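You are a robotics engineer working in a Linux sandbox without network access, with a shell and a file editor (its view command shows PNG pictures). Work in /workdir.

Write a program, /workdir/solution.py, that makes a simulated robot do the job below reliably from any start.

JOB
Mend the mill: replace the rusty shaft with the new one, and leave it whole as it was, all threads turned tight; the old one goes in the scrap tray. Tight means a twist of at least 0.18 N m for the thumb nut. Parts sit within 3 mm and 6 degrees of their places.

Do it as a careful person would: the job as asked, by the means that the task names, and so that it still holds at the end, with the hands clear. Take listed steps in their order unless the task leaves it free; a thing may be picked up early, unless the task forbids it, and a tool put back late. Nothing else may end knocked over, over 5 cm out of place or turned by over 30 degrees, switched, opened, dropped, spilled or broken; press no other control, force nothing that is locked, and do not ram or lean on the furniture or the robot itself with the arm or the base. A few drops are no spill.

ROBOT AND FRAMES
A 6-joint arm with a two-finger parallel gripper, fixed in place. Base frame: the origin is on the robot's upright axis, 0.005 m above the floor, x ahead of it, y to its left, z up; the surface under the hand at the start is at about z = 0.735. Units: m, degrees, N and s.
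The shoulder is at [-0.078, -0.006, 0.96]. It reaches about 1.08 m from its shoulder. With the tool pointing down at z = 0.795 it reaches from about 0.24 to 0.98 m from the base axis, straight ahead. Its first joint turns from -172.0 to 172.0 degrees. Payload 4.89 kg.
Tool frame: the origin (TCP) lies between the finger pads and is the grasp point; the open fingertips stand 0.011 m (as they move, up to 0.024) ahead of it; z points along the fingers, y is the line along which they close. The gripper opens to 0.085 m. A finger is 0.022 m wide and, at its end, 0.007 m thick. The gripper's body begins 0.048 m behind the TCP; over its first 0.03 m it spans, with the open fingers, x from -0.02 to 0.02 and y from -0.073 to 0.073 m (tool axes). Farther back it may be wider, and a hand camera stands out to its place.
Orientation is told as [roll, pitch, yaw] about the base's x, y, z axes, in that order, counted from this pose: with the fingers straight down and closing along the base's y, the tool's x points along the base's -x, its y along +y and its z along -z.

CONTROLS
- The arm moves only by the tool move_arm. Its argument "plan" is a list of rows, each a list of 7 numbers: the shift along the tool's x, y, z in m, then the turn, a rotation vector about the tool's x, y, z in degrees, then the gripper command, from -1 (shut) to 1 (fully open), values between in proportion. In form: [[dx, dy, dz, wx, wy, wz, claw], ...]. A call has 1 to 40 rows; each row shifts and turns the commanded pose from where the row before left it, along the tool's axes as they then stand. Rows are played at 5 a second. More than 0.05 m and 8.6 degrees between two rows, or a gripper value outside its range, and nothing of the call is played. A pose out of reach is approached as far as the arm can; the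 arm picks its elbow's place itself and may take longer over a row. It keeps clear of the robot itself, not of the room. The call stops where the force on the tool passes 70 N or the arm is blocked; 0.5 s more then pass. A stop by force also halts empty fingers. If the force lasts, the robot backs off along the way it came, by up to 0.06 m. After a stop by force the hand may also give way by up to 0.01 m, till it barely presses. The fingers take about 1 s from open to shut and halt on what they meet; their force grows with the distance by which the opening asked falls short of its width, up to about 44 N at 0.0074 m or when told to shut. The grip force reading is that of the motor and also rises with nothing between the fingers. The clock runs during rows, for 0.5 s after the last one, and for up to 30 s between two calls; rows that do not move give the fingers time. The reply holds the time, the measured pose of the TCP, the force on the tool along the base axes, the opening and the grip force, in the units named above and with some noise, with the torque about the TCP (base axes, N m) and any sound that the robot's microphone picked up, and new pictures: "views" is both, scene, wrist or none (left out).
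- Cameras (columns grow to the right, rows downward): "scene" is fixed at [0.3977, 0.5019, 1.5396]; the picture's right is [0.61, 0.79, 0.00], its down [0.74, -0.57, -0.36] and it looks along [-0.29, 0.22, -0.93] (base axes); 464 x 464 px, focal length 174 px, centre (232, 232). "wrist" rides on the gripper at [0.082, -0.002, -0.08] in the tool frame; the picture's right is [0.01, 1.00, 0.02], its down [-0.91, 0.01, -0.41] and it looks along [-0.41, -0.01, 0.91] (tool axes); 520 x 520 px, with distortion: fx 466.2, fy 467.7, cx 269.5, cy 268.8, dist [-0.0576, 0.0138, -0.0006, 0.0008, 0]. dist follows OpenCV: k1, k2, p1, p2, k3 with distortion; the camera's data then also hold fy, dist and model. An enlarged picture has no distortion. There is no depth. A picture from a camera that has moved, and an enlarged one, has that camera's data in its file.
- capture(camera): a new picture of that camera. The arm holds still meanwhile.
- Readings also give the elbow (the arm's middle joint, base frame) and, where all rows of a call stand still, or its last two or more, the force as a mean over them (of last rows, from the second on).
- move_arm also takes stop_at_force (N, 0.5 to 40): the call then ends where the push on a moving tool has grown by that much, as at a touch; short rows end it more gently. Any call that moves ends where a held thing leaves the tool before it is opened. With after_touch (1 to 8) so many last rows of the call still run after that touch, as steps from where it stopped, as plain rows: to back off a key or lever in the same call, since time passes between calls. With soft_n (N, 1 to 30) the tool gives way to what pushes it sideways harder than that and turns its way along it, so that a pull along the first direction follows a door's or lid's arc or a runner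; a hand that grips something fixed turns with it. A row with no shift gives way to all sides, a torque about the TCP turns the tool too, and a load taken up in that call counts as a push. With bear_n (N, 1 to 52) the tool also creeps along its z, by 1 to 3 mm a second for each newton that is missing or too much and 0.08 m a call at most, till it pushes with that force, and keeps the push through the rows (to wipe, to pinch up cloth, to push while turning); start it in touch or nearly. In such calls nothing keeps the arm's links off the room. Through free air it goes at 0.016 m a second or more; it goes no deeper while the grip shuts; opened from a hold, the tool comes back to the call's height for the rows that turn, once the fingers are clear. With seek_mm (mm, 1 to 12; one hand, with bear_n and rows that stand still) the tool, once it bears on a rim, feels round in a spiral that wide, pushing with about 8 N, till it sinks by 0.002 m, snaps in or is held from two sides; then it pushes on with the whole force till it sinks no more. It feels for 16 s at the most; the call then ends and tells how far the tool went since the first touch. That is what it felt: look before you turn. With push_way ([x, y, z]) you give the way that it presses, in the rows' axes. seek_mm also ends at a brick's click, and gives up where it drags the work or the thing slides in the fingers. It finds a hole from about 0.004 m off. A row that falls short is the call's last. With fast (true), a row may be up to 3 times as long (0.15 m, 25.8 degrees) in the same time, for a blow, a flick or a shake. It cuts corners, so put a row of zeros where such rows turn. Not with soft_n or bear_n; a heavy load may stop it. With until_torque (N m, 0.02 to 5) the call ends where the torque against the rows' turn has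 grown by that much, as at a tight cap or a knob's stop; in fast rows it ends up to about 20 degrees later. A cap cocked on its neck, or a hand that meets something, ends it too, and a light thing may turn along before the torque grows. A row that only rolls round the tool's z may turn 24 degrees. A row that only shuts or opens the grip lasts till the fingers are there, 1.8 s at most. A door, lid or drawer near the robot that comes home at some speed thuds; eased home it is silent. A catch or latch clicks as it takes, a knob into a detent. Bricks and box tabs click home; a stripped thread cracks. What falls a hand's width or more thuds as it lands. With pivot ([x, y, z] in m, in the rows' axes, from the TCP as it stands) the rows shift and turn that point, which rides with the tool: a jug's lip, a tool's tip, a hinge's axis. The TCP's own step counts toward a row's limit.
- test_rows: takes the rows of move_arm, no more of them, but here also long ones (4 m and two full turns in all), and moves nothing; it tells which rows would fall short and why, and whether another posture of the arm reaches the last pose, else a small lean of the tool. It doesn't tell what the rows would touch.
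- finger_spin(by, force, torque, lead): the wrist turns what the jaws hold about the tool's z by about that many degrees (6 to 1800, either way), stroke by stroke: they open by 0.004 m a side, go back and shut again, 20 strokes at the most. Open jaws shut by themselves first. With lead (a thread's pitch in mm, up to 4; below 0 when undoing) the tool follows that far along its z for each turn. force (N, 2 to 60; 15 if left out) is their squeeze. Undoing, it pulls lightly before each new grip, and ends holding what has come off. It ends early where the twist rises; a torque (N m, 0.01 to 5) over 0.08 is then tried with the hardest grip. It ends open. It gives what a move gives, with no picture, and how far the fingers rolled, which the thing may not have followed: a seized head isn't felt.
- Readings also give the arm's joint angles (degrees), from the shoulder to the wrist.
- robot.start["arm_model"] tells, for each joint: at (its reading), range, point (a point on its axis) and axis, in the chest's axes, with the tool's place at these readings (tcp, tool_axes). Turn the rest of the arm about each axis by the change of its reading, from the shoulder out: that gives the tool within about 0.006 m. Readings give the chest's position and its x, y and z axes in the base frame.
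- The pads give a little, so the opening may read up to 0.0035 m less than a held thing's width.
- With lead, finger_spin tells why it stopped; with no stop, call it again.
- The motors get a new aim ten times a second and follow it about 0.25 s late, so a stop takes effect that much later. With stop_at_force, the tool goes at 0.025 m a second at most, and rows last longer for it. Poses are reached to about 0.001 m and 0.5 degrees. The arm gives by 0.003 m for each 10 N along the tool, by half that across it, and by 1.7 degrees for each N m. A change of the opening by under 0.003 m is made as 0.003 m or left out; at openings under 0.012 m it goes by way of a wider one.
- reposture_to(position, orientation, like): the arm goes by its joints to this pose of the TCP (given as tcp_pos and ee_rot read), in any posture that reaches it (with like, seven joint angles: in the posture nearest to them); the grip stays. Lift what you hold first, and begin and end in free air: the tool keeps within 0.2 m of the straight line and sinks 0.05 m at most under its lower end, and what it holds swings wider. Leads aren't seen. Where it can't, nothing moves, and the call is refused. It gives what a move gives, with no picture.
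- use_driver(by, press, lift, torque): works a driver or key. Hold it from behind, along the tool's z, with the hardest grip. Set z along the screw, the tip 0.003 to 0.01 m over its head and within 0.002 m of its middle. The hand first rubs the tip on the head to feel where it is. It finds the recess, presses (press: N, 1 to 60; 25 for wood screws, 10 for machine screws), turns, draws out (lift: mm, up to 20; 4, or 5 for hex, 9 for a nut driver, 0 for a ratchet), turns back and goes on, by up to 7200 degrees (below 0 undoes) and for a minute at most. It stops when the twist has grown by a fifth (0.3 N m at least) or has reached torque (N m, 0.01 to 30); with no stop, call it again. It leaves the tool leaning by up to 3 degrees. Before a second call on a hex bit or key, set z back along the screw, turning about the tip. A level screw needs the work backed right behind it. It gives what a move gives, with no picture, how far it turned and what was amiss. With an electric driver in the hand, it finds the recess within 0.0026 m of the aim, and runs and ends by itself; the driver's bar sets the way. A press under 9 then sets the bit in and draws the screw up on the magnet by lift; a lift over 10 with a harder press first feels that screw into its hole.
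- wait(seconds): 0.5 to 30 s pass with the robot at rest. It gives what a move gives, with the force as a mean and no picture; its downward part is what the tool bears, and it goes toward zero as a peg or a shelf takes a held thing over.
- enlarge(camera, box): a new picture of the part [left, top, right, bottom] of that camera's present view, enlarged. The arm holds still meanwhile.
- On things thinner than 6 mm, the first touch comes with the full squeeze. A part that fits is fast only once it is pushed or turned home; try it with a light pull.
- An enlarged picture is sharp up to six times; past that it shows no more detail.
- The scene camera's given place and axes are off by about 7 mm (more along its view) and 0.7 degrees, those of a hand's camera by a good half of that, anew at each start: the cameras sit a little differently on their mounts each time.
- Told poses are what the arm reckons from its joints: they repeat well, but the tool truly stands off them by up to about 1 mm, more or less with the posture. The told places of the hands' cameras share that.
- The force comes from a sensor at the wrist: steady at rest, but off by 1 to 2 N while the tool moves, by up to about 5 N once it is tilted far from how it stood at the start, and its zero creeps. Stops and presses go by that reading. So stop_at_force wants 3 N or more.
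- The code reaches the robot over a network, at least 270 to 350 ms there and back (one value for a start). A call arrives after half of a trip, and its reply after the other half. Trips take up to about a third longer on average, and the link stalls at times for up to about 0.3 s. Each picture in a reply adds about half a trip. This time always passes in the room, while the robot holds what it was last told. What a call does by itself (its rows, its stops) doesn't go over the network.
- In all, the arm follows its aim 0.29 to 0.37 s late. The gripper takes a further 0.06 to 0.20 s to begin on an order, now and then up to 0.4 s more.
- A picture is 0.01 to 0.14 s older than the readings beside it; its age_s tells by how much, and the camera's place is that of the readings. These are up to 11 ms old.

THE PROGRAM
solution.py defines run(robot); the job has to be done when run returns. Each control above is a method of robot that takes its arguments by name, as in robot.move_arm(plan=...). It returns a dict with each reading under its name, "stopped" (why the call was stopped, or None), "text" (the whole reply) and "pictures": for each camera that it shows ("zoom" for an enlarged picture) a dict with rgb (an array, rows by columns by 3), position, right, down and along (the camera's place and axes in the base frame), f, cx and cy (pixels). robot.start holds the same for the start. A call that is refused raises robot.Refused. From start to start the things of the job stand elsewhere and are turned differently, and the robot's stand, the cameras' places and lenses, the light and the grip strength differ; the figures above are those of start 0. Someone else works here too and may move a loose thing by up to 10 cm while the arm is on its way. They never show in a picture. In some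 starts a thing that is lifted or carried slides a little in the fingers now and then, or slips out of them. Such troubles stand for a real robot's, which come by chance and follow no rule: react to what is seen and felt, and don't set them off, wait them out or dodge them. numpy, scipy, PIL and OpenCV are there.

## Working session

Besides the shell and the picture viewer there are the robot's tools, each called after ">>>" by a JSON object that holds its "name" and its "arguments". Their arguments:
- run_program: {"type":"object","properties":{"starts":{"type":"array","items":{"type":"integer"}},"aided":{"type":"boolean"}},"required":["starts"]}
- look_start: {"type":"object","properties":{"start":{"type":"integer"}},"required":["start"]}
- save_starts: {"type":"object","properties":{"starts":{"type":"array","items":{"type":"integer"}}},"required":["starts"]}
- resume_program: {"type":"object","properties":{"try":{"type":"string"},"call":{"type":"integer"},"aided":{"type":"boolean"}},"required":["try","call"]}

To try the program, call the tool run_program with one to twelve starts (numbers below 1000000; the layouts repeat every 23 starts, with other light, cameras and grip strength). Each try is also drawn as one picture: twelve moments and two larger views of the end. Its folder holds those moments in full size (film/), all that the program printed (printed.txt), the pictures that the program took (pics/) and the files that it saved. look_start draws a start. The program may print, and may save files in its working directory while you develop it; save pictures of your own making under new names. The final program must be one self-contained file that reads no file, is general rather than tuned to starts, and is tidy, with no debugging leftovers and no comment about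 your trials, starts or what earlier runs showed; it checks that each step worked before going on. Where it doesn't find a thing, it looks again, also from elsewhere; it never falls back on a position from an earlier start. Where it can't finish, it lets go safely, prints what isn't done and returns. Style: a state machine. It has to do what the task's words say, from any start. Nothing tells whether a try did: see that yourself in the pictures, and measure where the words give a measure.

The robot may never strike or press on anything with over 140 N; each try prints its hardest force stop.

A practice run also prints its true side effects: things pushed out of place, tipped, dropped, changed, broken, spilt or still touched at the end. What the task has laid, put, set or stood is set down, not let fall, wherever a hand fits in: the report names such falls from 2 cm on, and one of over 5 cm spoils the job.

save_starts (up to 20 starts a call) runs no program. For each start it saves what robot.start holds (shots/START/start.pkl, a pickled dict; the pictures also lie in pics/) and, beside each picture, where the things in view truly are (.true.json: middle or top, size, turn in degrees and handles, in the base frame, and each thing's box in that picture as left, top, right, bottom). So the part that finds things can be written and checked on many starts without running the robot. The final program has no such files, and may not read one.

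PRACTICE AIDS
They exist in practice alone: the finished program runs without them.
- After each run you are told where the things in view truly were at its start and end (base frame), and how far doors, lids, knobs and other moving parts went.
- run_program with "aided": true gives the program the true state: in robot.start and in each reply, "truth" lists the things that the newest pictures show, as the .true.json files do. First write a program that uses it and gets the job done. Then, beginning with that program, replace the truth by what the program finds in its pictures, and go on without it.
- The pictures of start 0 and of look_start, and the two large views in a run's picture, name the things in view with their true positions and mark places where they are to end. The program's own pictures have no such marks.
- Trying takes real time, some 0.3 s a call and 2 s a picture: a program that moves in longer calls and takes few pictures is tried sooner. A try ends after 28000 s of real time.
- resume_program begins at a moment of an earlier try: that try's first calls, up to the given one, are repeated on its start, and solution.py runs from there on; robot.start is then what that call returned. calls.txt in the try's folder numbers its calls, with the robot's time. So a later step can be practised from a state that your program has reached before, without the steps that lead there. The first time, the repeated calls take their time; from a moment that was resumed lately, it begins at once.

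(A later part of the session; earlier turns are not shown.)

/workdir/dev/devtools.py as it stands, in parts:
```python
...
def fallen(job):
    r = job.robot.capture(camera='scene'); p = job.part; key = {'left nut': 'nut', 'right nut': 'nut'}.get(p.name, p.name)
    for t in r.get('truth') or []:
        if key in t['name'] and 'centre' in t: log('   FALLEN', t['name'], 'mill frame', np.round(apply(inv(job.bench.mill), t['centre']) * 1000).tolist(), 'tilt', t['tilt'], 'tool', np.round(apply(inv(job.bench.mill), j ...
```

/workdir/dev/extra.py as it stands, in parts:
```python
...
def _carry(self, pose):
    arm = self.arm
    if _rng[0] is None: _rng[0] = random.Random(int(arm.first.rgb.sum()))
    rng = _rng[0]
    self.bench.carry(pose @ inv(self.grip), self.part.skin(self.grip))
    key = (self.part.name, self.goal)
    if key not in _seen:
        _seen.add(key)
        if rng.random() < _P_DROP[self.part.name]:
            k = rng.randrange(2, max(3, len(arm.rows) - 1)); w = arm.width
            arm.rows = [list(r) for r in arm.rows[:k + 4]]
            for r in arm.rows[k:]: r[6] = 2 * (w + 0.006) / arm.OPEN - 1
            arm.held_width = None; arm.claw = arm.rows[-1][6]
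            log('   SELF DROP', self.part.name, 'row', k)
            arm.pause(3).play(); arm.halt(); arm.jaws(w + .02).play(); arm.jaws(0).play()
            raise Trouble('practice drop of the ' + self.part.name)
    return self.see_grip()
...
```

>>> {"name": "run_program", "arguments": {"starts": [26,38,58,46,47,49,51,53,54,56,63,65], "aided": true}}

```text
start 26: the program ran to its end; ended at 1038 s after 282 calls; force stops 0; side effects: none; picture: runs/025_start26/film.png
truly, at the start (base frame, m): new shaft middle [0.645, 0.617, 0.795], turned -150.0 degrees; brass hopper middle [0.391, 0.717, 0.848], turned -38.0 degrees; bridge bar middle [0.392, 0.717, 0.876], turned -38.0 degrees; mill crank middle [0.422, 0.693, 0.92], turned -38.0 degrees; scrap tray top [0.622, 0.458, 0.74], turned -30.0 degrees; scrap tray middle [0.622, 0.458, 0.753], turned -30.0 degrees; wooden block middle [0.541, 0.684, 0.771], turned 48.0 degrees; grounds box middle [0.383, 0.706, 0.771], turned -38.0 degrees
truly, at the end (base frame, m): new shaft middle [0.392, 0.717, 0.857], turned -143.0 degrees; ring burr middle [0.392, 0.716, 0.821], turned 8.0 degrees; brass hopper middle [0.392, 0.716, 0.848], turned -39.0 degrees; bridge bar middle [0.392, 0.716, 0.876], turned -38.0 degrees; mill crank middle [0.331, 0.583, 0.759], turned 6.0 degrees; thumb nut middle [-0.117, 1.076, 0.749], turned 130.0 degrees; rusty shaft middle [0.629, 0.453, 0.753], turned -30.0 degrees; scrap tray top [0.626, 0.455, 0.74], turned -30.0 degrees; leaflet middle [0.234, 1.042, 0.864], turned -47.0 degrees
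park: practice drop of the crank
scrap: practice drop of the rusty shaft
seat: practice drop of the ring burr
seat: practice drop of the left nut
grasp: the hand can't get at the left nut
Not done: the left nut is not in the mill; the right nut is not in the mill; the collar is not in the mill; the crank is not in the mill; the nuts have not been tightened.

start 38: the program ran to its end; ended at 502 s after 155 calls; force stops 0; side effects: none; picture: runs/025_start38/film.png
truly, at the start (base frame, m): new shaft middle [0.626, 0.661, 0.806], turned -23.0 degrees; ring burr middle [0.449, 0.701, 0.833], turned -42.0 degrees; brass hopper middle [0.449, 0.701, 0.859], turned -42.0 degrees; bridge bar middle [0.449, 0.701, 0.886], turned -42.0 degrees; mill crank middle [0.476, 0.676, 0.93], turned -42.0 degrees; scrap tray top [0.655, 0.421, 0.752], turned -30.0 degrees
truly, at the end (base frame, m): new shaft middle [0.626, 0.661, 0.806], turned -23.0 degrees; ring burr middle [0.449, 0.701, 0.833], turned -42.0 degrees; brass hopper middle [0.449, 0.701, 0.859], turned -42.0 degrees; bridge bar middle [0.449, 0.701, 0.886], turned -42.0 degrees; spacer collar middle [0.298, 0.641, 0.758], turned 2.0 degrees; mill crank middle [0.373, 0.566, 0.77], turned -43.0 degrees; thumb nut middle [0.408, 0.738, 0.897], turned -42.0 degrees; rusty shaft middle [0.448, 0.701, 0.867], turned -42.0 degrees; scrap tray top [0.655, 0.421, 0.752], turned -30.0 degrees; grounds box middle [0.44, 0.691, 0.782], turned -42.0 degrees
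park: practice drop of the collar
locate: could not pick up the collar
Not done: the new shaft is not in the mill; the collar is not in the mill; the crank is not in the mill; the rusty shaft is not in the scrap tray; the nuts have not been tightened.

start 58: the program ran to its end; ended at 1699 s after 479 calls; force stops 0; side effects: none; picture: runs/025_start58/film.png
truly, at the start (base frame, m): new shaft middle [0.66, 0.736, 0.796], turned 156.0 degrees; brass hopper middle [0.541, 0.692, 0.85], turned -51.0 degrees; bridge bar middle [0.541, 0.692, 0.878], turned -51.0 degrees; mill crank middle [0.565, 0.662, 0.923], turned -51.0 degrees; thumb nut middle [0.506, 0.736, 0.89], turned 28.0 degrees; rusty shaft middle [0.541, 0.692, 0.859], turned -51.0 degrees; scrap tray top [0.739, 0.405, 0.741], turned -43.0 degrees; scrap tray middle [0.739, 0.405, 0.754], turned -43.0 degrees
truly, at the end (base frame, m): new shaft middle [0.542, 0.692, 0.859], turned 129.0 degrees; ring burr middle [0.541, 0.692, 0.823], turned -51.0 degrees; brass hopper middle [0.541, 0.692, 0.85], turned -19.0 degrees; bridge bar middle [0.542, 0.692, 0.878], turned -51.0 degrees; spacer collar middle [0.542, 0.692, 0.892], turned -74.0 degrees; mill crank middle [0.566, 0.662, 0.922], turned -51.0 degrees; thumb nut middle [0.506, 0.736, 0.889], turned 21.0 degrees; thumb nut middle [0.576, 0.649, 0.889], turned 15.0 degrees; rusty shaft middle [0.737, 0.404, 0.753], turned -133.0 degrees; scrap tray top [0.739, 0.405, 0.741], turned -43.0 degrees; scrap tray middle [0.739, 0.405, 0.754], turned -43.0 degrees; wooden block middle [0.744, 0.628, 0.772], turned 45.0 degrees
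park: practice drop of the collar
park: practice drop of the left nut
park: practice drop of the bridge bar
park: practice drop of the hopper
seat: practice drop of the hopper
seat: practice drop of the left nut
seat: practice drop of the collar
The mill is mended and the rusty shaft lies in the scrap tray.

start 46: the program ran to its end; ended at 842 s after 179 calls; force stops 0; side effects: mill hopper on the floor; picture: runs/025_start46/film.png
truly, at the start (base frame, m): new shaft middle [0.465, 0.733, 0.794], turned -84.0 degrees; ring burr middle [0.242, 0.732, 0.82], turned -38.0 degrees; brass hopper middle [0.242, 0.732, 0.848], turned -38.0 degrees; bridge bar middle [0.242, 0.732, 0.876], turned -38.0 degrees; spacer collar middle [0.242, 0.732, 0.89], turned -38.0 degrees; mill crank middle [0.273, 0.708, 0.92], turned -38.0 degrees; thumb nut middle [0.198, 0.766, 0.887], turned 176.0 degrees; thumb nut middle [0.286, 0.698, 0.888], turned 113.0 degrees; rusty shaft middle [0.242, 0.732, 0.856], turned -38.0 degrees; scrap tray top [0.47, 0.51, 0.738], turned -23.0 degrees
truly, at the end (base frame, m): new shaft middle [0.465, 0.733, 0.794], turned -84.0 degrees; ring burr middle [0.273, 0.448, 0.746], turned -41.0 degrees; brass hopper middle [-0.378, -0.01, 0.018], turned -151.0 degrees; bridge bar middle [0.137, 0.537, 0.739], turned -40.0 degrees; spacer collar middle [0.123, 0.657, 0.745], turned -38.0 degrees; mill crank middle [0.197, 0.582, 0.757], turned -38.0 degrees; thumb nut middle [0.063, 0.702, 0.742], turned -4.0 degrees; thumb nut middle [0.303, 0.521, 0.742], turned -38.0 degrees; rusty shaft middle [0.242, 0.732, 0.856], turned -38.0 degrees; scrap tray top [0.47, 0.51, 0.738], turned -23.0 degrees
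lift: the part left the fingers
park: practice drop of the hopper
the hopper is nowhere to be seen
locate: the hopper is nowhere to be seen
Not done: the new shaft is not in the mill; the ring burr is not in the mill; the hopper is not in the mill; the bridge bar is not in the mill; the left nut is not in the mill; the right nut is not in the mill; the collar is not in the mill; the crank is not in the mill; the rusty shaft is not in the scrap tray; the nuts have not been tightened.

start 47: the program ran to its end; ended at 742 s after 230 calls; force stops 0; side effects: none; picture: runs/025_start47/film.png
truly, at the start (base frame, m): ring burr middle [0.688, 0.238, 0.82], turned -94.0 degrees; brass hopper middle [0.688, 0.238, 0.848], turned -94.0 degrees; bridge bar middle [0.688, 0.238, 0.876], turned -94.0 degrees; spacer collar middle [0.688, 0.237, 0.891], turned -94.0 degrees; mill crank middle [0.685, 0.198, 0.922], turned -94.0 degrees; thumb nut middle [0.692, 0.295, 0.889], turned -138.0 degrees; thumb nut middle [0.684, 0.181, 0.889], turned 134.0 degrees; rusty shaft middle [0.688, 0.237, 0.857], turned -94.0 degrees; scrap tray top [0.617, -0.073, 0.736], turned -77.0 degrees
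truly, at the end (base frame, m): brass hopper middle [0.688, 0.238, 0.848], turned -94.0 degrees; bridge bar middle [0.688, 0.237, 0.876], turned -94.0 degrees; mill crank middle [0.538, 0.192, 0.755], turned -94.0 degrees; rusty shaft middle [0.688, 0.238, 0.856], turned -94.0 degrees; scrap tray top [0.617, -0.073, 0.736], turned -77.0 degrees; grounds box middle [0.674, 0.239, 0.767], turned -94.0 degrees
park: practice drop of the collar
park: the part left the fingers
park: a pose is out of reach
park: a pose is out of reach
park: a pose is out of reach
park: a pose is out of reach
park: a pose is out of reach
park: a pose is out of reach
park: a pose is out of reach
park: a pose is out of reach
park: a pose is out of reach
park: the left nut does not come to rest where it should
park: a pose is out of reach
park: a pose is out of reach
park: a pose is out of reach
park: a pose is out of reach
park: a pose is out of reach
park: a pose is out of reach
park: a pose is out of reach
park: a pose is out of reach
park: a pose is out of reach
park: a pose is out of reach
park: a pose is out of reach
park: a pose is out of reach
park: a pose is out of reach
park: a pose is out of reach
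recover: could not get over its troubles
Not done: the new shaft is not in the mill; the left nut is not in the mill; the right nut is not in the mill; the collar is not in the mill; the crank is not in the mill; the rusty shaft is not in the scrap tray; the nuts have not been tightened.
give_up: a pose is out of reach

start 49: the program ran to its end; ended at 576 s after 168 calls; force stops 0; side effects: none; picture: runs/025_start49/film.png
truly, at the start (base frame, m): new shaft middle [0.645, 0.617, 0.795], turned -150.0 degrees; brass hopper middle [0.391, 0.717, 0.848], turned -38.0 degrees; bridge bar middle [0.392, 0.717, 0.876], turned -38.0 degrees; mill crank middle [0.422, 0.693, 0.92], turned -38.0 degrees; thumb nut middle [0.348, 0.75, 0.889], turned -43.0 degrees; scrap tray top [0.622, 0.458, 0.74], turned -30.0 degrees
truly, at the end (base frame, m): new shaft middle [0.645, 0.617, 0.795], turned -150.0 degrees; ring burr middle [0.391, 0.717, 0.821], turned -38.0 degrees; brass hopper middle [0.391, 0.717, 0.848], turned -38.0 degrees; bridge bar middle [0.392, 0.716, 0.876], turned -38.0 degrees; spacer collar middle [0.242, 0.656, 0.747], turned -176.0 degrees; mill crank middle [0.317, 0.582, 0.759], turned -38.0 degrees; thumb nut middle [0.348, 0.75, 0.889], turned -43.0 degrees; thumb nut middle [0.435, 0.683, 0.888], turned -134.0 degrees; rusty shaft middle [0.391, 0.717, 0.857], turned -38.0 degrees; scrap tray top [0.622, 0.458, 0.74], turned -30.0 degrees; grounds box middle [0.383, 0.706, 0.771], turned -38.0 degrees; wooden block middle [0.541, 0.684, 0.771], turned 48.0 degrees
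park: practice drop of the collar
park: the part left the fingers
recover: stopped in row 3: the held thing left the tool; the commanded pose is now the measured one
locate: could not pick up the collar
Not done: the new shaft is not in the mill; the collar is not in the mill; the crank is not in the mill; the rusty shaft is not in the scrap tray; the nuts have not been tightened.

start 51: the program ran to its end; ended at 1490 s after 435 calls; force stops 0; side effects: none; picture: runs/025_start51/film.png
truly, at the start (base frame, m): new shaft middle [0.399, 0.606, 0.795], turned -53.0 degrees; brass hopper middle [0.267, 0.738, 0.85], turned -42.0 degrees; mill crank middle [0.297, 0.712, 0.925], turned -42.0 degrees
truly, at the end (base frame, m): 
park: practice drop of the crank
park: practice drop of the right nut
park: practice drop of the ring burr
seat: practice drop of the left nut
The mill is mended and the rusty shaft lies in the scrap tray.

start 53: the program ran to its end; ended at 891 s after 245 calls; force stops 0; side effects: mill collar on the floor; picture: runs/025_start53/film.png
truly, at the start (base frame, m): new shaft middle [0.556, 0.577, 0.808], turned -158.0 degrees; brass hopper middle [0.481, 0.671, 0.863], turned -48.0 degrees; bridge bar middle [0.481, 0.671, 0.891], turned -48.0 degrees; mill crank middle [0.507, 0.642, 0.936], turned -48.0 degrees; thumb nut middle [0.443, 0.713, 0.904], turned -77.0 degrees; thumb nut middle [0.519, 0.63, 0.904], turned -142.0 degrees; rusty shaft middle [0.481, 0.671, 0.871], turned -48.0 degrees; scrap tray top [0.676, 0.387, 0.752], turned -51.0 degrees; scrap tray middle [0.676, 0.387, 0.765], turned -51.0 degrees
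truly, at the end (base frame, m): ring burr middle [0.481, 0.671, 0.835], turned -48.0 degrees; brass hopper middle [0.326, 0.776, 0.786], turned -180.0 degrees; thumb nut middle [0.288, 0.679, 0.755], turned 84.0 degrees; rusty shaft middle [0.481, 0.672, 0.871], turned -48.0 degrees; scrap tray top [0.676, 0.387, 0.752], turned -51.0 degrees; grounds box middle [0.471, 0.662, 0.783], turned -48.0 degrees; leaflet middle [0.347, 1.096, 0.879], turned -53.0 degrees
park: practice drop of the collar
park: practice drop of the hopper
grasp: the fingers met something on their way to the hopper
grasp: the fingers met something on their way to the hopper
grasp: the fingers met something on their way to the hopper
locate: could not pick up the hopper
Not done: the new shaft is not in the mill; the hopper is not in the mill; the bridge bar is not in the mill; the left nut is not in the mill; the right nut is not in the mill; the collar is not in the mill; the crank is not in the mill; the rusty shaft is not in the scrap tray; the nuts have not been tightened.

start 54: the program ran to its end; ended at 284 s after 65 calls; force stops 0; side effects: none; picture: runs/025_start54/film.png
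truly, at the start (base frame, m): new shaft middle [0.369, 0.56, 0.793], turned 52.0 degrees; brass hopper middle [0.381, 0.741, 0.848], turned -42.0 degrees; bridge bar middle [0.381, 0.74, 0.876], turned -42.0 degrees; mill crank middle [0.41, 0.714, 0.922], turned -42.0 degrees; scrap tray top [0.584, 0.474, 0.737], turned -50.0 degrees
truly, at the end (base frame, m): new shaft middle [0.248, 0.461, 0.746], turned -138.0 degrees; ring burr middle [0.381, 0.741, 0.82], turned -42.0 degrees; brass hopper middle [0.381, 0.74, 0.848], turned -42.0 degrees; bridge bar middle [0.381, 0.74, 0.876], turned -41.0 degrees; spacer collar middle [0.353, 0.527, 0.743], turned -161.0 degrees; mill crank middle [0.275, 0.619, 0.756], turned -173.0 degrees; thumb nut middle [0.338, 0.778, 0.888], turned 122.0 degrees; thumb nut middle [0.423, 0.703, 0.889], turned 58.0 degrees; rusty shaft middle [0.38, 0.741, 0.857], turned -41.0 degrees; scrap tray top [0.584, 0.474, 0.737], turned -50.0 degrees; wooden block middle [0.446, 0.585, 0.748], turned -43.0 degrees; scrap tray middle [0.584, 0.474, 0.752], turned -50.0 degrees; grounds box middle [0.371, 0.73, 0.768], turned -42.0 degrees
park: practice drop of the crank
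park: practice drop of the collar
grasp: the hand can't get at the collar
Not done: the new shaft is not in the mill; the collar is not in the mill; the crank is not in the mill; the rusty shaft is not in the scrap tray; the nuts have not been tightened.

start 56: the program ran to its end; ended at 864 s after 247 calls; force stops 0; side effects: none; picture: runs/025_start56/film.png
truly, at the start (base frame, m): new shaft middle [0.598, 0.655, 0.791], turned 29.0 degrees; ring burr middle [0.382, 0.662, 0.817], turned -40.0 degrees; brass hopper middle [0.382, 0.662, 0.843], turned -40.0 degrees; bridge bar middle [0.382, 0.662, 0.87], turned -40.0 degrees; mill crank middle [0.41, 0.639, 0.913], turned -40.0 degrees; thumb nut middle [0.341, 0.696, 0.88], turned -40.0 degrees; rusty shaft middle [0.382, 0.662, 0.852], turned -40.0 degrees; scrap tray top [0.613, 0.396, 0.737], turned -25.0 degrees
truly, at the end (base frame, m): 
park: practice drop of the bridge bar
park: practice drop of the hopper
grasp: the fingers met something on their way to the hopper
grasp: the fingers met something on their way to the hopper
locate: could not pick up the hopper
Not done: the new shaft is not in the mill; the hopper is not in the mill; the bridge bar is not in the mill; the left nut is not in the mill; the right nut is not in the mill; the collar is not in the mill; the crank is not in the mill; the rusty shaft is not in the scrap tray; the nuts have not been tightened.

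start 63: the program ran to its end; ended at 862 s after 222 calls; force stops 0; side effects: none; picture: runs/025_start63/film.png
truly, at the start (base frame, m): new shaft middle [0.664, 0.62, 0.804], turned 113.0 degrees; ring burr middle [0.424, 0.711, 0.83], turned -48.0 degrees; brass hopper middle [0.423, 0.711, 0.856], turned -48.0 degrees; bridge bar middle [0.423, 0.711, 0.883], turned -48.0 degrees; spacer collar middle [0.423, 0.711, 0.897], turned -48.0 degrees; mill crank middle [0.448, 0.684, 0.926], turned -48.0 degrees; thumb nut middle [0.459, 0.671, 0.895], turned 153.0 degrees; rusty shaft middle [0.423, 0.711, 0.864], turned -48.0 degrees; scrap tray top [0.629, 0.426, 0.751], turned -32.0 degrees
truly, at the end (base frame, m): new shaft middle [0.664, 0.62, 0.804], turned 113.0 degrees; ring burr middle [0.424, 0.711, 0.83], turned -48.0 degrees; brass hopper middle [0.423, 0.711, 0.857], turned -48.0 degrees; bridge bar middle [0.423, 0.712, 0.883], turned -48.0 degrees; mill crank middle [0.312, 0.727, 0.769], turned 80.0 degrees; rusty shaft middle [0.423, 0.711, 0.864], turned -48.0 degrees; grounds box middle [0.414, 0.702, 0.78], turned -48.0 degrees; wooden block middle [0.547, 0.618, 0.762], turned -58.0 degrees
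park: practice drop of the crank
park: practice drop of the collar
park: practice drop of the left nut
park: the left nut does not come to rest where it should
park: the left nut does not come to rest where it should
park: the left nut does not come to rest where it should
park: the left nut does not come to rest where it should
park: the left nut does not come to rest where it should
park: the left nut does not come to rest where it should
park: the left nut does not come to rest where it should
park: the left nut does not come to rest where it should
park: the left nut does not come to rest where it should
park: the left nut does not come to rest where it should
park: the left nut does not come to rest where it should
park: the left nut does not come to rest where it should
park: the left nut does not come to rest where it should
park: the left nut does not come to rest where it should
park: the left nut does not come to rest where it should
park: the left nut does not come to rest where it should
park: the left nut does not come to rest where it should
park: the left nut does not come to rest where it should
park: there is no room to put the left nut down
Not done: the new shaft is not in the mill; the left nut is not in the mill; the right nut is not in the mill; the collar is not in the mill; the crank is not in the mill; the rusty shaft is not in the scrap tray; the nuts have not been tightened.
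give_up: there is no room to put the left nut down

start 65: the program ran to its end; ended at 753 s after 181 calls; force stops 0; side effects: mill hopper was dropped, not set down; picture: runs/025_start65/film.png
truly, at the start (base frame, m): new shaft middle [0.395, 0.848, 0.802], turned 29.0 degrees; ring burr middle [0.344, 0.743, 0.828], turned -43.0 degrees; brass hopper middle [0.344, 0.743, 0.854], turned -43.0 degrees; bridge bar middle [0.345, 0.743, 0.88], turned -43.0 degrees; mill crank middle [0.372, 0.718, 0.922], turned -43.0 degrees; thumb nut middle [0.306, 0.779, 0.891], turned -41.0 degrees; scrap tray top [0.547, 0.487, 0.75], turned -46.0 degrees; grounds box middle [0.336, 0.734, 0.779], turned -43.0 degrees; scrap tray middle [0.547, 0.487, 0.763], turned -46.0 degrees
truly, at the end (base frame, m): new shaft middle [0.395, 0.848, 0.802], turned 29.0 degrees; ring burr middle [0.344, 0.743, 0.828], turned -43.0 degrees; brass hopper middle [0.294, 0.604, 0.769], turned -49.0 degrees; bridge bar middle [0.314, 0.583, 0.793], turned -47.0 degrees; spacer collar middle [0.298, 0.607, 0.756], turned 157.0 degrees; mill crank middle [0.232, 0.711, 0.755], turned 131.0 degrees; thumb nut middle [0.195, 0.654, 0.753], turned 136.0 degrees; thumb nut middle [0.374, 0.534, 0.753], turned 85.0 degrees; rusty shaft middle [0.345, 0.743, 0.862], turned -42.0 degrees; scrap tray top [0.547, 0.487, 0.75], turned -46.0 degrees; scrap tray middle [0.547, 0.487, 0.763], turned -46.0 degrees; wooden block middle [0.516, 0.689, 0.76], turned -3.0 degrees
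lift: the part left the fingers
park: practice drop of the crank
park: the part left the fingers
lift: the right nut is stuck
park: practice drop of the bridge bar
the hand can't get at the bridge bar
park: practice drop of the hopper
grasp: the hand can't get at the bridge bar
Not done: the new shaft is not in the mill; the hopper is not in the mill; the bridge bar is not in the mill; the left nut is not in the mill; the right nut is not in the mill; the collar is not in the mill; the crank is not in the mill; the rusty shaft is not in the scrap tray; the nuts have not been tightened.
```

```bash
cd /workdir; for d in runs/025*; do echo "== $d"; grep -E "SELF DROP|FALLEN|left the fingers|^RECOVER" $d/log.txt | awk '/RECOVER/{next} {print}' | cut -c1-120 | sed 's/mill frame//; s/!! TROUBLE Trouble//' | tr -s ' ' | paste -sd' ' | sed 's/SELF DROP/\n SELF/g; s/(.the part left/\n REAL/g'; done
```

```text
== runs/025_start26
 
 SELF crank row 2  FALLEN mill crank [160.0, 33.0, 11.0] tilt 86 tool [-7.0, -76.0, 205.0]  
 SELF rusty shaft row 18  FALLEN rusty shaft [215.0, 24.0, 12.0] tilt 98 tool [332.0, -51.0, 146.0]  
 SELF ring burr row 4  FALLEN ring burr [209.0, -58.0, 12.0] tilt 0 tool [134.0, -43.0, 188.0]  
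 SELF left nut row 10  FALLEN thumb nut [-622.0, -31.0, 12.0] tilt 90 tool [-55.0, -1.0, 208.0]
== runs/025_start38
 
 SELF collar row 7  FALLEN spacer collar [40.0, -97.0, 9.0] tilt 90 tool [-70.0, -124.0, 156.0]
== runs/025_start46

 REAL the fingers')  FALLEN mill crank [39.0, 1.0, 189.0] tilt 3 tool [2.0, 0.0, 214.0]  
 SELF hopper row 9  FALLEN brass hopper [-28.0, -966.0, -716.0] tilt 180 tool [-76.0, -156.0, 154.0]
== runs/025_start47
 
 SELF collar row 9  FALLEN spacer collar [186.0, -211.0, 11.0] tilt 90 tool [157.0, -94.0, 117.0] 
 REAL the fingers')  FALLEN thumb nut [-243.0, -189.0, 8.0] tilt 180 tool [-82.0, -124.0, 163.0]
== runs/025_start49
 
 SELF collar row 9  FALLEN spacer collar [210.0, -36.0, 11.0] tilt 90 tool [145.0, -135.0, 90.0] 
 REAL the fingers')  FALLEN spacer collar [-82.0, -138.0, 11.0] tilt 90 tool [-82.0, -138.0, 44.0]
== runs/025_start51
 
 SELF crank row 10  
 SELF right nut row 10  
 SELF ring burr row 3  
 SELF left nut row 11
== runs/025_start53
 
 SELF collar row 11  FALLEN spacer collar [-92.0, -155.0, 11.0] tilt 90 tool [-56.0, -152.0, 96.0]  
 SELF hopper row 10  FALLEN brass hopper [2.0, -266.0, 39.0] tilt 67 tool [-94.0, -168.0, 156.0]
== runs/025_start54
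 
 SELF crank row 2  FALLEN mill crank [167.0, -201.0, 12.0] tilt 86 tool [-28.0, -74.0, 212.0]  
 SELF collar row 8  FALLEN spacer collar [120.0, -178.0, 10.0] tilt 90 tool [54.0, -183.0, 167.0]
== runs/025_start56
 
 SELF bridge bar row 13  
 SELF hopper row 12
== runs/025_start58
 
 SELF collar row 4  FALLEN spacer collar [44.0, -94.0, 10.0] tilt 90 tool [-54.0, -96.0, 192.0]  
 SELF left nut row 6  FALLEN thumb nut [-78.0, -106.0, 7.0] tilt 0 tool [-82.0, -126.0, 141.0]  FALLEN thumb nut [164.0, -133.0, 7.0] tilt 0 tool [-82.0, -126.0, 141.0]  
 SELF bridge bar row 15  FALLEN bridge bar [108.0, -182.0, 5.0] tilt 0 tool [120.0, -211.0, 87.0]  
 SELF hopper row 14  
 SELF hopper row 5  
 SELF left nut row 8  FALLEN thumb nut [-193.0, -46.0, 7.0] tilt 0 tool [-55.0, -1.0, 210.0]  FALLEN thumb nut [164.0, -133.0, 7.0] tilt 0 tool [-55.0, -1.0, 210.0]  
 SELF collar row 17  FALLEN spacer collar [-80.0, -294.0, 10.0] tilt 90 tool [-7.0, -26.0, 227.0]
== runs/025_start63
 
 SELF crank row 5  FALLEN mill crank [-86.0, -72.0, 21.0] tilt 0 tool [13.0, -134.0, 169.0]  
 SELF collar row 8  FALLEN spacer collar [-25.0, -88.0, 9.0] tilt 90 tool [61.0, -134.0, 117.0]  
 SELF left nut row 9
== runs/025_start65

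 REAL the fingers')  FALLEN mill crank [38.0, 1.0, 177.0] tilt 2 tool [2.0, 1.0, 203.0]  
 SELF crank row 7  FALLEN mill crank [-60.0, -99.0, 9.0] tilt 159 tool [23.0, -150.0, 134.0] 
 REAL the fingers')  FALLEN thumb nut [54.0, 1.0, 150.0] tilt 0 tool [74.0, -23.0, 208.0]  
 SELF bridge bar row 2  FALLEN bridge bar [2.0, 8.0, 156.0] tilt 20 tool [26.0, -80.0, 194.0]  
 SELF hopper row 9  FALLEN brass hopper [59.0, -135.0, 23.0] tilt 0 tool [98.0, -225.0, 243.0]
```

```bash
cd /workdir && cat dev/track.py; python3 dev/track.py 025_start53 collar 20 | head -40; python3 dev/track.py 025_start53 hopper 120 | head -50
```

```text
# track.py RUN name [from]: how a thing's true pose changes over the run
exec(open('/workdir/dev/lib.py').read())
R=load_replies(sys.argv[1]); last={}
for i,r in enumerate(R):
    for t in r.get('truth') or []:
        if sys.argv[2] in t['name'] and 'centre' in t and i>=int((sys.argv+[0])[3]) and r['pictures']:
            key=(tuple(t['centre']),t['yaw'],t['tilt'])
            if key not in last: print(i,r.get('time_s'),t['name'],*key,'tcp',r.get('tcp_pos'),r.get('gripper_width'))
            last[key]=1
22 100.5 spacer collar (0.481, 0.671, 0.905) -48.0 0 tcp [0.4811, 0.6707, 0.9699] 0.0333
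27 111.5 spacer collar (0.481, 0.671, 0.947) -48.0 0 tcp [0.4814, 0.6705, 0.9658] 0.0215
31 None spacer collar (0.304, 0.635, 0.758) -155.0 90 tcp None None
43 173.4 spacer collar (0.305, 0.635, 0.758) -155.0 90 tcp [0.2982, 0.6493, 0.7753] 0.02
45 176.6 spacer collar (0.305, 0.635, 0.771) -155.0 90 tcp [0.2983, 0.649, 0.7876] 0.02
46 184.1 spacer collar (0.317, 0.582, 0.866) 21.0 1 tcp [0.3173, 0.5986, 0.8817] 0.02
47 187.3 spacer collar (0.316, 0.581, 0.807) 21.0 1 tcp [0.3171, 0.5981, 0.823] 0.02
50 195.8 spacer collar (0.316, 0.581, 0.758) 21.0 0 tcp [0.317, 0.5979, 0.8191] 0.032
127 None spacer collar (-0.254, -1.818, 0.018) -11.0 90 tcp None None
121 427.5 brass hopper (0.48, 0.671, 0.863) -48.0 0 tcp [0.449, 0.6418, 0.9021] 0.0035
123 430.9 brass hopper (0.48, 0.671, 0.878) -48.0 0 tcp [0.4488, 0.6418, 0.9178] 0.0035
127 None brass hopper (0.285, 0.491, 0.786) 89.0 67 tcp None None
141 526.1 brass hopper (0.285, 0.494, 0.786) 90.0 67 tcp [0.2084, 0.4312, 0.9748] 0.0853
146 547.3 brass hopper (0.281, 0.494, 0.785) 90.0 68 tcp [0.3033, 0.4937, 0.7898] 0.0607
148 550.6 brass hopper (0.281, 0.494, 0.797) 90.0 68 tcp [0.3032, 0.4936, 0.8018] 0.0607
149 556.1 brass hopper (0.226, 0.626, 0.835) 178.0 67 tcp [0.2267, 0.6482, 0.84] 0.0607
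150 559.3 brass hopper (0.226, 0.656, 0.835) 178.0 67 tcp [0.2271, 0.6779, 0.8399] 0.0607
153 567.9 brass hopper (0.226, 0.656, 0.785) 178.0 68 tcp [0.2269, 0.6784, 0.8348] 0.0725
160 597.0 brass hopper (0.226, 0.657, 0.786) 178.0 67 tcp [0.1604, 0.5829, 0.9747] 0.0853
166 617.8 brass hopper (0.227, 0.653, 0.785) 178.0 68 tcp [0.2278, 0.6748, 0.7898] 0.0607
168 621.0 brass hopper (0.227, 0.653, 0.796) 178.0 68 tcp [0.2277, 0.6752, 0.8009] 0.0607
169 624.3 brass hopper (0.227, 0.641, 0.835) 178.0 67 tcp [0.2274, 0.6635, 0.8397] 0.0607
170 628.5 brass hopper (0.257, 0.507, 0.835) 178.0 67 tcp [0.2577, 0.5288, 0.839] 0.0607
171 633.3 brass hopper (0.226, 0.702, 0.834) 178.0 67 tcp [0.2267, 0.7237, 0.8388] 0.0607
172 637.2 brass hopper (0.316, 0.762, 0.835) 178.0 67 tcp [0.3169, 0.7839, 0.8391] 0.0607
176 648.4 brass hopper (0.315, 0.762, 0.786) 178.0 67 tcp [0.3168, 0.784, 0.834] 0.0725
182 672.9 brass hopper (0.316, 0.758, 0.785) 177.0 68 tcp [0.3167, 0.7802, 0.7902] 0.0607
184 676.1 brass hopper (0.315, 0.758, 0.796) 177.0 68 tcp [0.3167, 0.7803, 0.8015] 0.0607
185 680.4 brass hopper (0.226, 0.641, 0.834) 178.0 67 tcp [0.227, 0.6634, 0.8393] 0.0607
186 684.6 brass hopper (0.257, 0.507, 0.834) 178.0 67 tcp [0.2572, 0.5286, 0.8388] 0.0607
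192 704.5 brass hopper (0.317, 0.762, 0.786) 178.0 67 tcp [0.3173, 0.7838, 0.8347] 0.0725
198 729.0 brass hopper (0.318, 0.759, 0.785) 178.0 68 tcp [0.3184, 0.7804, 0.7896] 0.0607
200 732.1 brass hopper (0.317, 0.758, 0.796) 178.0 68 tcp [0.3184, 0.7805, 0.8011] 0.0607
201 736.4 brass hopper (0.227, 0.642, 0.834) 178.0 67 tcp [0.2275, 0.6641, 0.8389] 0.0607
204 749.2 brass hopper (0.317, 0.762, 0.835) 178.0 67 tcp [0.3175, 0.7839, 0.8388] 0.0607
214 785.0 brass hopper (0.318, 0.759, 0.785) 179.0 68 tcp [0.3183, 0.7808, 0.7897] 0.0607
216 788.2 brass hopper (0.318, 0.759, 0.796) 179.0 68 tcp [0.3181, 0.7807, 0.8012] 0.0607
218 796.5 brass hopper (0.241, 0.537, 0.834) 178.0 67 tcp [0.2422, 0.559, 0.8389] 0.0607
219 799.5 brass hopper (0.242, 0.537, 0.834) 178.0 67 tcp [0.2431, 0.5586, 0.8383] 0.0607
222 808.1 brass hopper (0.243, 0.537, 0.786) 178.0 67 tcp [0.2428, 0.5581, 0.8347] 0.0725
229 836.5 brass hopper (0.238, 0.537, 0.786) 179.0 67 tcp [0.1722, 0.4691, 0.9744] 0.0853
234 855.9 brass hopper (0.238, 0.532, 0.785) 178.0 67 tcp [0.2393, 0.5542, 0.79] 0.0605
236 859.2 brass hopper (0.238, 0.531, 0.796) 178.0 67 tcp [0.2392, 0.5541, 0.8013] 0.0605
237 863.3 brass hopper (0.225, 0.641, 0.835) -180.0 67 tcp [0.2258, 0.6634, 0.8394] 0.0605
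238 867.2 brass hopper (0.241, 0.521, 0.834) -180.0 67 tcp [0.242, 0.5438, 0.839] 0.0605
239 871.8 brass hopper (0.225, 0.701, 0.835) -180.0 67 tcp [0.226, 0.7235, 0.8393] 0.0605
240 875.9 brass hopper (0.33, 0.776, 0.835) -180.0 67 tcp [0.3306, 0.799, 0.8393] 0.0605
244 887.0 brass hopper (0.326, 0.776, 0.786) -180.0 67 tcp [0.3302, 0.7988, 0.8346] 0.072
```

```bash
cd /workdir && grep -A75 "SELF DROP collar" runs/025_start38/log.txt | grep -v "^CHOOSE\|spot" | cut -c1-150
```

```text
   SELF DROP collar row 7
   SOUND heard thud t 115.4
!! TROUBLE Trouble('practice drop of the collar')
RECOVER collar t 118.8 call 30
   FALLEN spacer collar mill frame [40.0, -97.0, 9.0] tilt 90 tool [-70.0, -124.0, 156.0]
LOCATE collar t 121.3 call 32
   search collar (0, 0, 0) 88 [0.4133 0.6008 0.7485]
   search collar (0, 90, 0) 146 [0.4064 0.6093 0.7591]
   on mill collar [(-18, [0.45, 0.702, 0.897], 2), (12, [0.462, 0.737, 0.821], 0), (1, [0.418, 0.746, 0.831], 90)]
   confirm collar 164 [0.4063 0.6093 0.7591] 90
      T spacer collar true-est(mill axes) [0.4, -0.4, -1.1] yaw -135 -45.3 tilt 90 90 [0.745, 0.772]
GRASP collar t 154.6 call 39
   plan 15.96 ((0, 0, 9.5), 20.9, 32, 0, 90, 5, np.int64(90)) rel yaw -105
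   seen 77 72 [-0.3 0.2 0.0] [0.2 -0.1 0.0]
      T spacer collar true-est(mill axes) [0.8, -0.3, -1.1] yaw -135 44.5 tilt 90 90 [0.745, 0.772]
LIFT collar t 167.8 call 42
   gripped 0.0206 [-0.3 0.1 -0.2]
      T spacer collar true-est(mill axes) [0.0, 0.1, -0.8] yaw -135 45.5 tilt 90 90 [0.745, 0.772]
   grip 62 gain -4 px 0.9 [-0.6779 0.0440 0.9965] [-0.0 -2.0 0.4] w 0.0206 
      T spacer collar true-est(mill axes) [0.3, 0.1, -0.6] yaw -135 45.5 tilt 90 90 [0.757, 0.784]
PARK collar t 172.9 call 45
   grip 69 gain 2 px 0.9 [-1.0 0.2 2.0] [-0.0 -2.0 0.5] w 0.0206 
      T spacer collar true-est(mill axes) [0.1, -0.1, -0.5] yaw -2 45.7 tilt 90 89.9 [0.828, 0.852]
   grip 66 gain 0 px 0.8 [-0.6853 0.0543 1.0923] [-0.0 -2.1 0.4] w 0.0206 
      T spacer collar true-est(mill axes) [-0.2, 0.5, -0.8] yaw -2 45.7 tilt 90 89.9 [0.797, 0.82]
   set down at 0.5 True
LOCATE collar t 191.2 call 50
   confirm collar 156 [0.3019 0.6317 0.7591] 90
      T spacer collar true-est(mill axes) [0.1, -0.1, -1.1] yaw 0 44.6 tilt 90 89.9 [0.745, 0.772]
GRASP collar t 200.5 call 52
   plan 10.33 ((0, 0, 9.5), 20.9, 32, 0, 90, 5, np.int64(90)) rel yaw 21
   seen 71 70 [-0.1 -0.3 -0.0] [-0.0 0.0 0.0]
      T spacer collar true-est(mill axes) [-0.0, 0.2, -1.1] yaw 0 89.8 tilt 90 89.9 [0.745, 0.772]
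LIFT collar t 210.2 call 55
   gripped 0.0192 [-0.2 0.2 -0.2]
      T spacer collar true-est(mill axes) [-0.0, 0.0, -1.0] yaw 0 88.1 tilt 90 89.9 [0.745, 0.772]
   grip 52 gain 1 px 1.2 [-0.6667 0.0820 0.7182] [0.0 -1.6 -0.2] w 0.0192 
      T spacer collar true-est(mill axes) [-0.3, 0.5, -0.4] yaw 0 88.1 tilt 90 89.9 [0.756, 0.784]
PARK collar t 215.4 call 58
   grip 54 gain 0 px 1 [-1.0118 0.1053 1.0212] [0.0 0.9 -0.4] w 0.0192 
      T spacer collar true-est(mill axes) [-0.7, -0.3, -0.5] yaw 3 32.6 tilt 90 90 [0.825, 0.852]
   grip 54 gain 1 px 0.8 [-0.9 -0.0 1.7] [0.0 -1.8 -0.6] w 0.0192 
      T spacer collar true-est(mill axes) [-0.6, -0.2, -0.8] yaw 3 32.6 tilt 90 90 [0.794, 0.822]
   set down at -0.2 True
LOCATE collar t 230 call 63
   confirm collar 163 [0.2993 0.6315 0.7591] 90
      T spacer collar true-est(mill axes) [0.0, 0.0, -1.1] yaw 3 33.9 tilt 90 90 [0.745, 0.772]
GRASP collar t 239.3 call 65
   plan 10.35 ((0, 0, 9.5), 20.9, 32, 0, 90, 5, np.int64(90)) rel yaw 23
   seen 70 68 [-0.1 -0.2 -0.0] [-0.0 -0.0 0.0]
      T spacer collar true-est(mill axes) [-0.0, 0.3, -1.1] yaw 3 92.3 tilt 90 90 [0.745, 0.772]
LIFT collar t 249 call 68
   gripped 0.0192 [0.0 0.0 -0.0]
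      T spacer collar true-est(mill axes) [0.2, 0.2, -1.1] yaw 2 93.8 tilt 90 90 [0.745, 0.772]
   grip 54 gain -3 px 1.6 [-1.0 -0.3 1.5] [-0.0 -1.9 -0.2] w 0.0192 
      T spacer collar true-est(mill axes) [0.4, 0.2, -0.9] yaw 2 93.8 tilt 90 90 [0.757, 0.784]
PARK collar t 254.1 call 71
   grip 52 gain -1 px 1.9 [-0.7 -0.5 1.5] [-0.0 -1.7 -0.1] w 0.0192 
      T spacer collar true-est(mill axes) [-0.3, 0.4, -0.9] yaw -1 91 tilt 90 90 [0.826, 0.853]
   grip 54 gain -2 px 3.7 [-0.9 -0.7 1.7] [-0.0 -1.9 1.5] w 0.0192 
      T spacer collar true-est(mill axes) [-0.2, 0.5, -0.4] yaw -1 91 tilt 90 90 [0.795, 0.822]
   set down at -0.3 True
LOCATE collar t 268.4 call 76
   confirm collar 165 [0.2997 0.6316 0.7591] 90
      T spacer collar true-est(mill axes) [-0.5, -0.5, -1.1] yaw 0 89.9 tilt 90 90 [0.745, 0.772]
GRASP collar t 277.7 call 78
```

```bash
cd /workdir && grep -A40 "FALLEN thumb" runs/025_start47/log.txt | grep -v "^CHOOSE" | cut -c1-150 | head -48; grep -A45 "SELF DROP left" runs/025_start63/log.txt | grep -v "^CHOOSE" | cut -c1-150
```

```text
   FALLEN thumb nut mill frame [-243.0, -189.0, 8.0] tilt 180 tool [-82.0, -124.0, 163.0]
LOCATE left nut t 401.2 call 115
   search left nut (0, 0, 0) 198 [0.5154 0.4930 0.7321]
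   on mill left nut [(-73, [0.69, 0.298, 0.882], 13), (-1, [0.686, 0.233, 0.805], 3), (9, [0.746, 0.226, 0.817], 91), (2, [0.703, 0.221, 0.821], 179),
   confirm left nut 186 [0.5163 0.4946 0.7463] 180
      T thumb nut true-est(mill axes) [1.6, -0.1, 0.8] yaw -84 180 tilt 180 180 [0.733, 0.747]
GRASP left nut t 437.4 call 122
   plan 10.02 ((0, 0, 0.5), 24.4, 35, 0, 130, 6.2, np.int64(90)) rel yaw 56
   seen 48 61 [1.6 -0.5 0.0] [-0.0 0.0 0.0]
      T thumb nut true-est(mill axes) [1.2, -1.8, 0.8] yaw -84 -76.1 tilt 180 180 [0.733, 0.747]
LIFT left nut t 449.2 call 125
   gripped 0.0245 [0.2 1.3 -0.0]
      T thumb nut true-est(mill axes) [1.4, 2.1, 0.8] yaw -81 -77.4 tilt 179 180 [0.733, 0.747]
   grip 59 gain 41 px 5.1 [-2.9 -0.6 3.1] [0.7 19.9 0.6] w 0.0245 SLID
      T thumb nut true-est(mill axes) [-1.1, 0.3, 5.1] yaw -81 -77.5 tilt 179 160.1 [0.744, 0.759]
PARK left nut t 454.6 call 128
   spot [0.4596 0.2469 0.7446]
   grip 61 gain 5 px 2.3 [1.8 -0.9 -1.4] [-0.9 -1.9 -0.5] w 0.0245 
      T thumb nut true-est(mill axes) [4.3, -1.7, -0.9] yaw 73 -110.2 tilt 70 90.2 [0.809, 0.839]
   spot [0.4596 0.2319 0.7446]
   grip 50 gain 11 px 2.7 [0.3 -0.9 0.1] [-0.0 -0.4 -0.0] w 0.0245 
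      T thumb nut true-est(mill axes) [4.3, -1.5, -0.3] yaw 73 -123.5 tilt 70 90.2 [0.779, 0.809]
   stop: OUT OF REACH [0.4513, 0.2149, 0.7732] [-1.4, -0.2, 1.8]
!! TROUBLE OutOfReach('a pose is out of reach')
RECOVER left nut t 466.6 call 131
PARK left nut t 469 call 132
   spot [0.4596 0.2469 0.7446]
   grip 61 gain 10 px 2.5 [1.2 -1.0 -1.1] [-1.0 -0.8 -0.6] w 0.0245 
      T thumb nut true-est(mill axes) [4.5, -1.5, -0.5] yaw 72 79.5 tilt 70 89.7 [0.809, 0.839]
   spot [0.4596 0.2319 0.7446]
   grip 55 gain 4 px 2.7 [1.4 -1.1 -0.9] [-1.0 -1.9 -0.6] w 0.0245 
      T thumb nut true-est(mill axes) [4.8, -1.7, -0.7] yaw 72 79.5 tilt 70 89.7 [0.779, 0.809]
   stop: OUT OF REACH [0.4514, 0.2143, 0.774] [-1.2, -0.4, 1.5]
!! TROUBLE OutOfReach('a pose is out of reach')
RECOVER left nut t 477.3 call 135
PARK left nut t 479.7 call 136
   spot [0.4596 0.2469 0.7446]
   grip 57 gain 4 px 2.3 [1.4 -0.9 -1.2] [-0.4 -1.2 -0.2] w 0.0245 
      T thumb nut true-est(mill axes) [4.1, -1.6, -0.3] yaw 72 79.4 tilt 70 89.7 [0.81, 0.839]
   spot [0.4596 0.2319 0.7446]
   SELF DROP left nut row 9
   SOUND heard thud t 455.6
!! TROUBLE Trouble('practice drop of the left nut')
RECOVER left nut t 458.9 call 126
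LOCATE left nut t 461.3 call 128
   search left nut (0, 0, 0) 188 [0.2985 0.6026 0.7480]
   on mill left nut [(-78, [0.392, 0.746, 0.885], 6), (3, [0.441, 0.738, 0.819], 0), (7, [0.437, 0.739, 0.831], 90), (-2, [0.4, 0.717, 0.836], 165), (
   confirm left nut 202 [0.2988 0.6032 0.7613] 180
GRASP left nut t 497.1 call 135
   plan 10.26 ((0, 0, 0.5), 24.4, 35, 0, 130, 6.2, np.int64(90)) rel yaw 77
   seen 69 67 [0.4 -0.4 -0.0] [0.0 -0.0 -0.0]
   trim [0.9 -0.6 -0.0] [-0.2 0.2 -0.2]
LIFT left nut t 510.2 call 139
   gripped 0.0228 [-0.1 -1.5 0.0]
      T thumb nut true-est(mill axes) [0.6, -1.5, -0.7] yaw -106 -31.9 tilt 180 180 [0.748, 0.761]
   grip 57 gain 40 px 6.1 [-2.1 1.4 1.2] [0.1 18.0 0.1] w 0.0228 SLID
      T thumb nut true-est(mill axes) [-0.3, 0.2, 1.6] yaw -106 -31.7 tilt 180 162 [0.76, 0.773]
PARK left nut t 515.2 call 142
   spot [0.2444 0.6600 0.7598]
   grip 61 gain 1 px 0.4 [-0.5725 -0.0940 0.7174] [0.1 1.1 0.0] w 0.0228 
      T thumb nut true-est(mill axes) [1.9, -1.3, -0.1] yaw -174 -92.7 tilt 72 90.2 [0.822, 0.853]
   spot [0.2444 0.6600 0.7598]
   grip 56 gain 1 px 0.5 [0.6 -0.1 -0.6] [-0.1 0.6 -0.1] w 0.0228 
      T thumb nut true-est(mill axes) [1.4, -0.8, -0.5] yaw -174 -92.7 tilt 72 90.2 [0.795, 0.826]
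   set down at 9.6 True
!! TROUBLE Trouble('the left nut does not come to rest where it should')
RECOVER left nut t 528 call 146
PARK left nut t 530.4 call 147
   spot [0.2294 0.6000 0.7598]
   grip 60 gain 1 px 0.5 [-1.0360 -0.0149 1.0565] [-0.3 1.4 -0.2] w 0.0228 
      T thumb nut true-est(mill axes) [1.6, -1.0, -0.0] yaw -174 -32.7 tilt 72 90.1 [0.821, 0.852]
   spot [0.2294 0.6000 0.7598]
   grip 57 gain 3 px 0.8 [-0.9504 0.1452 1.1642] [-0.1 1.2 -0.1] w 0.0228 
      T thumb nut true-est(mill axes) [1.4, -1.0, 0.4] yaw -174 -32.7 tilt 72 90.1 [0.794, 0.825]
   set down at 10 True
!! TROUBLE Trouble('the left nut does not come to rest where it should')
RECOVER left nut t 539.8 call 150
PARK left nut t 542.2 call 151
   spot [0.1844 0.6750 0.7598]
   grip 59 gain 6 px 1.6 [0.5 -0.2 -1.5] [-0.4 0.5 -0.2] w 0.0228 
      T thumb nut true-est(mill axes) [2.0, -0.5, 0.2] yaw -174 -32.7 tilt 72 90.1 [0.822, 0.853]
   spot [0.1844 0.6750 0.7598]
   grip 51 gain 0 px 0.8 [-0.7214 -0.2033 0.7503] [0.3 0.7 0.2] w 0.0228 
      T thumb nut true-est(mill axes) [1.3, -1.3, 0.3] yaw -174 -32.7 tilt 72 90.1 [0.794, 0.825]
   set down at 8.4 True
```

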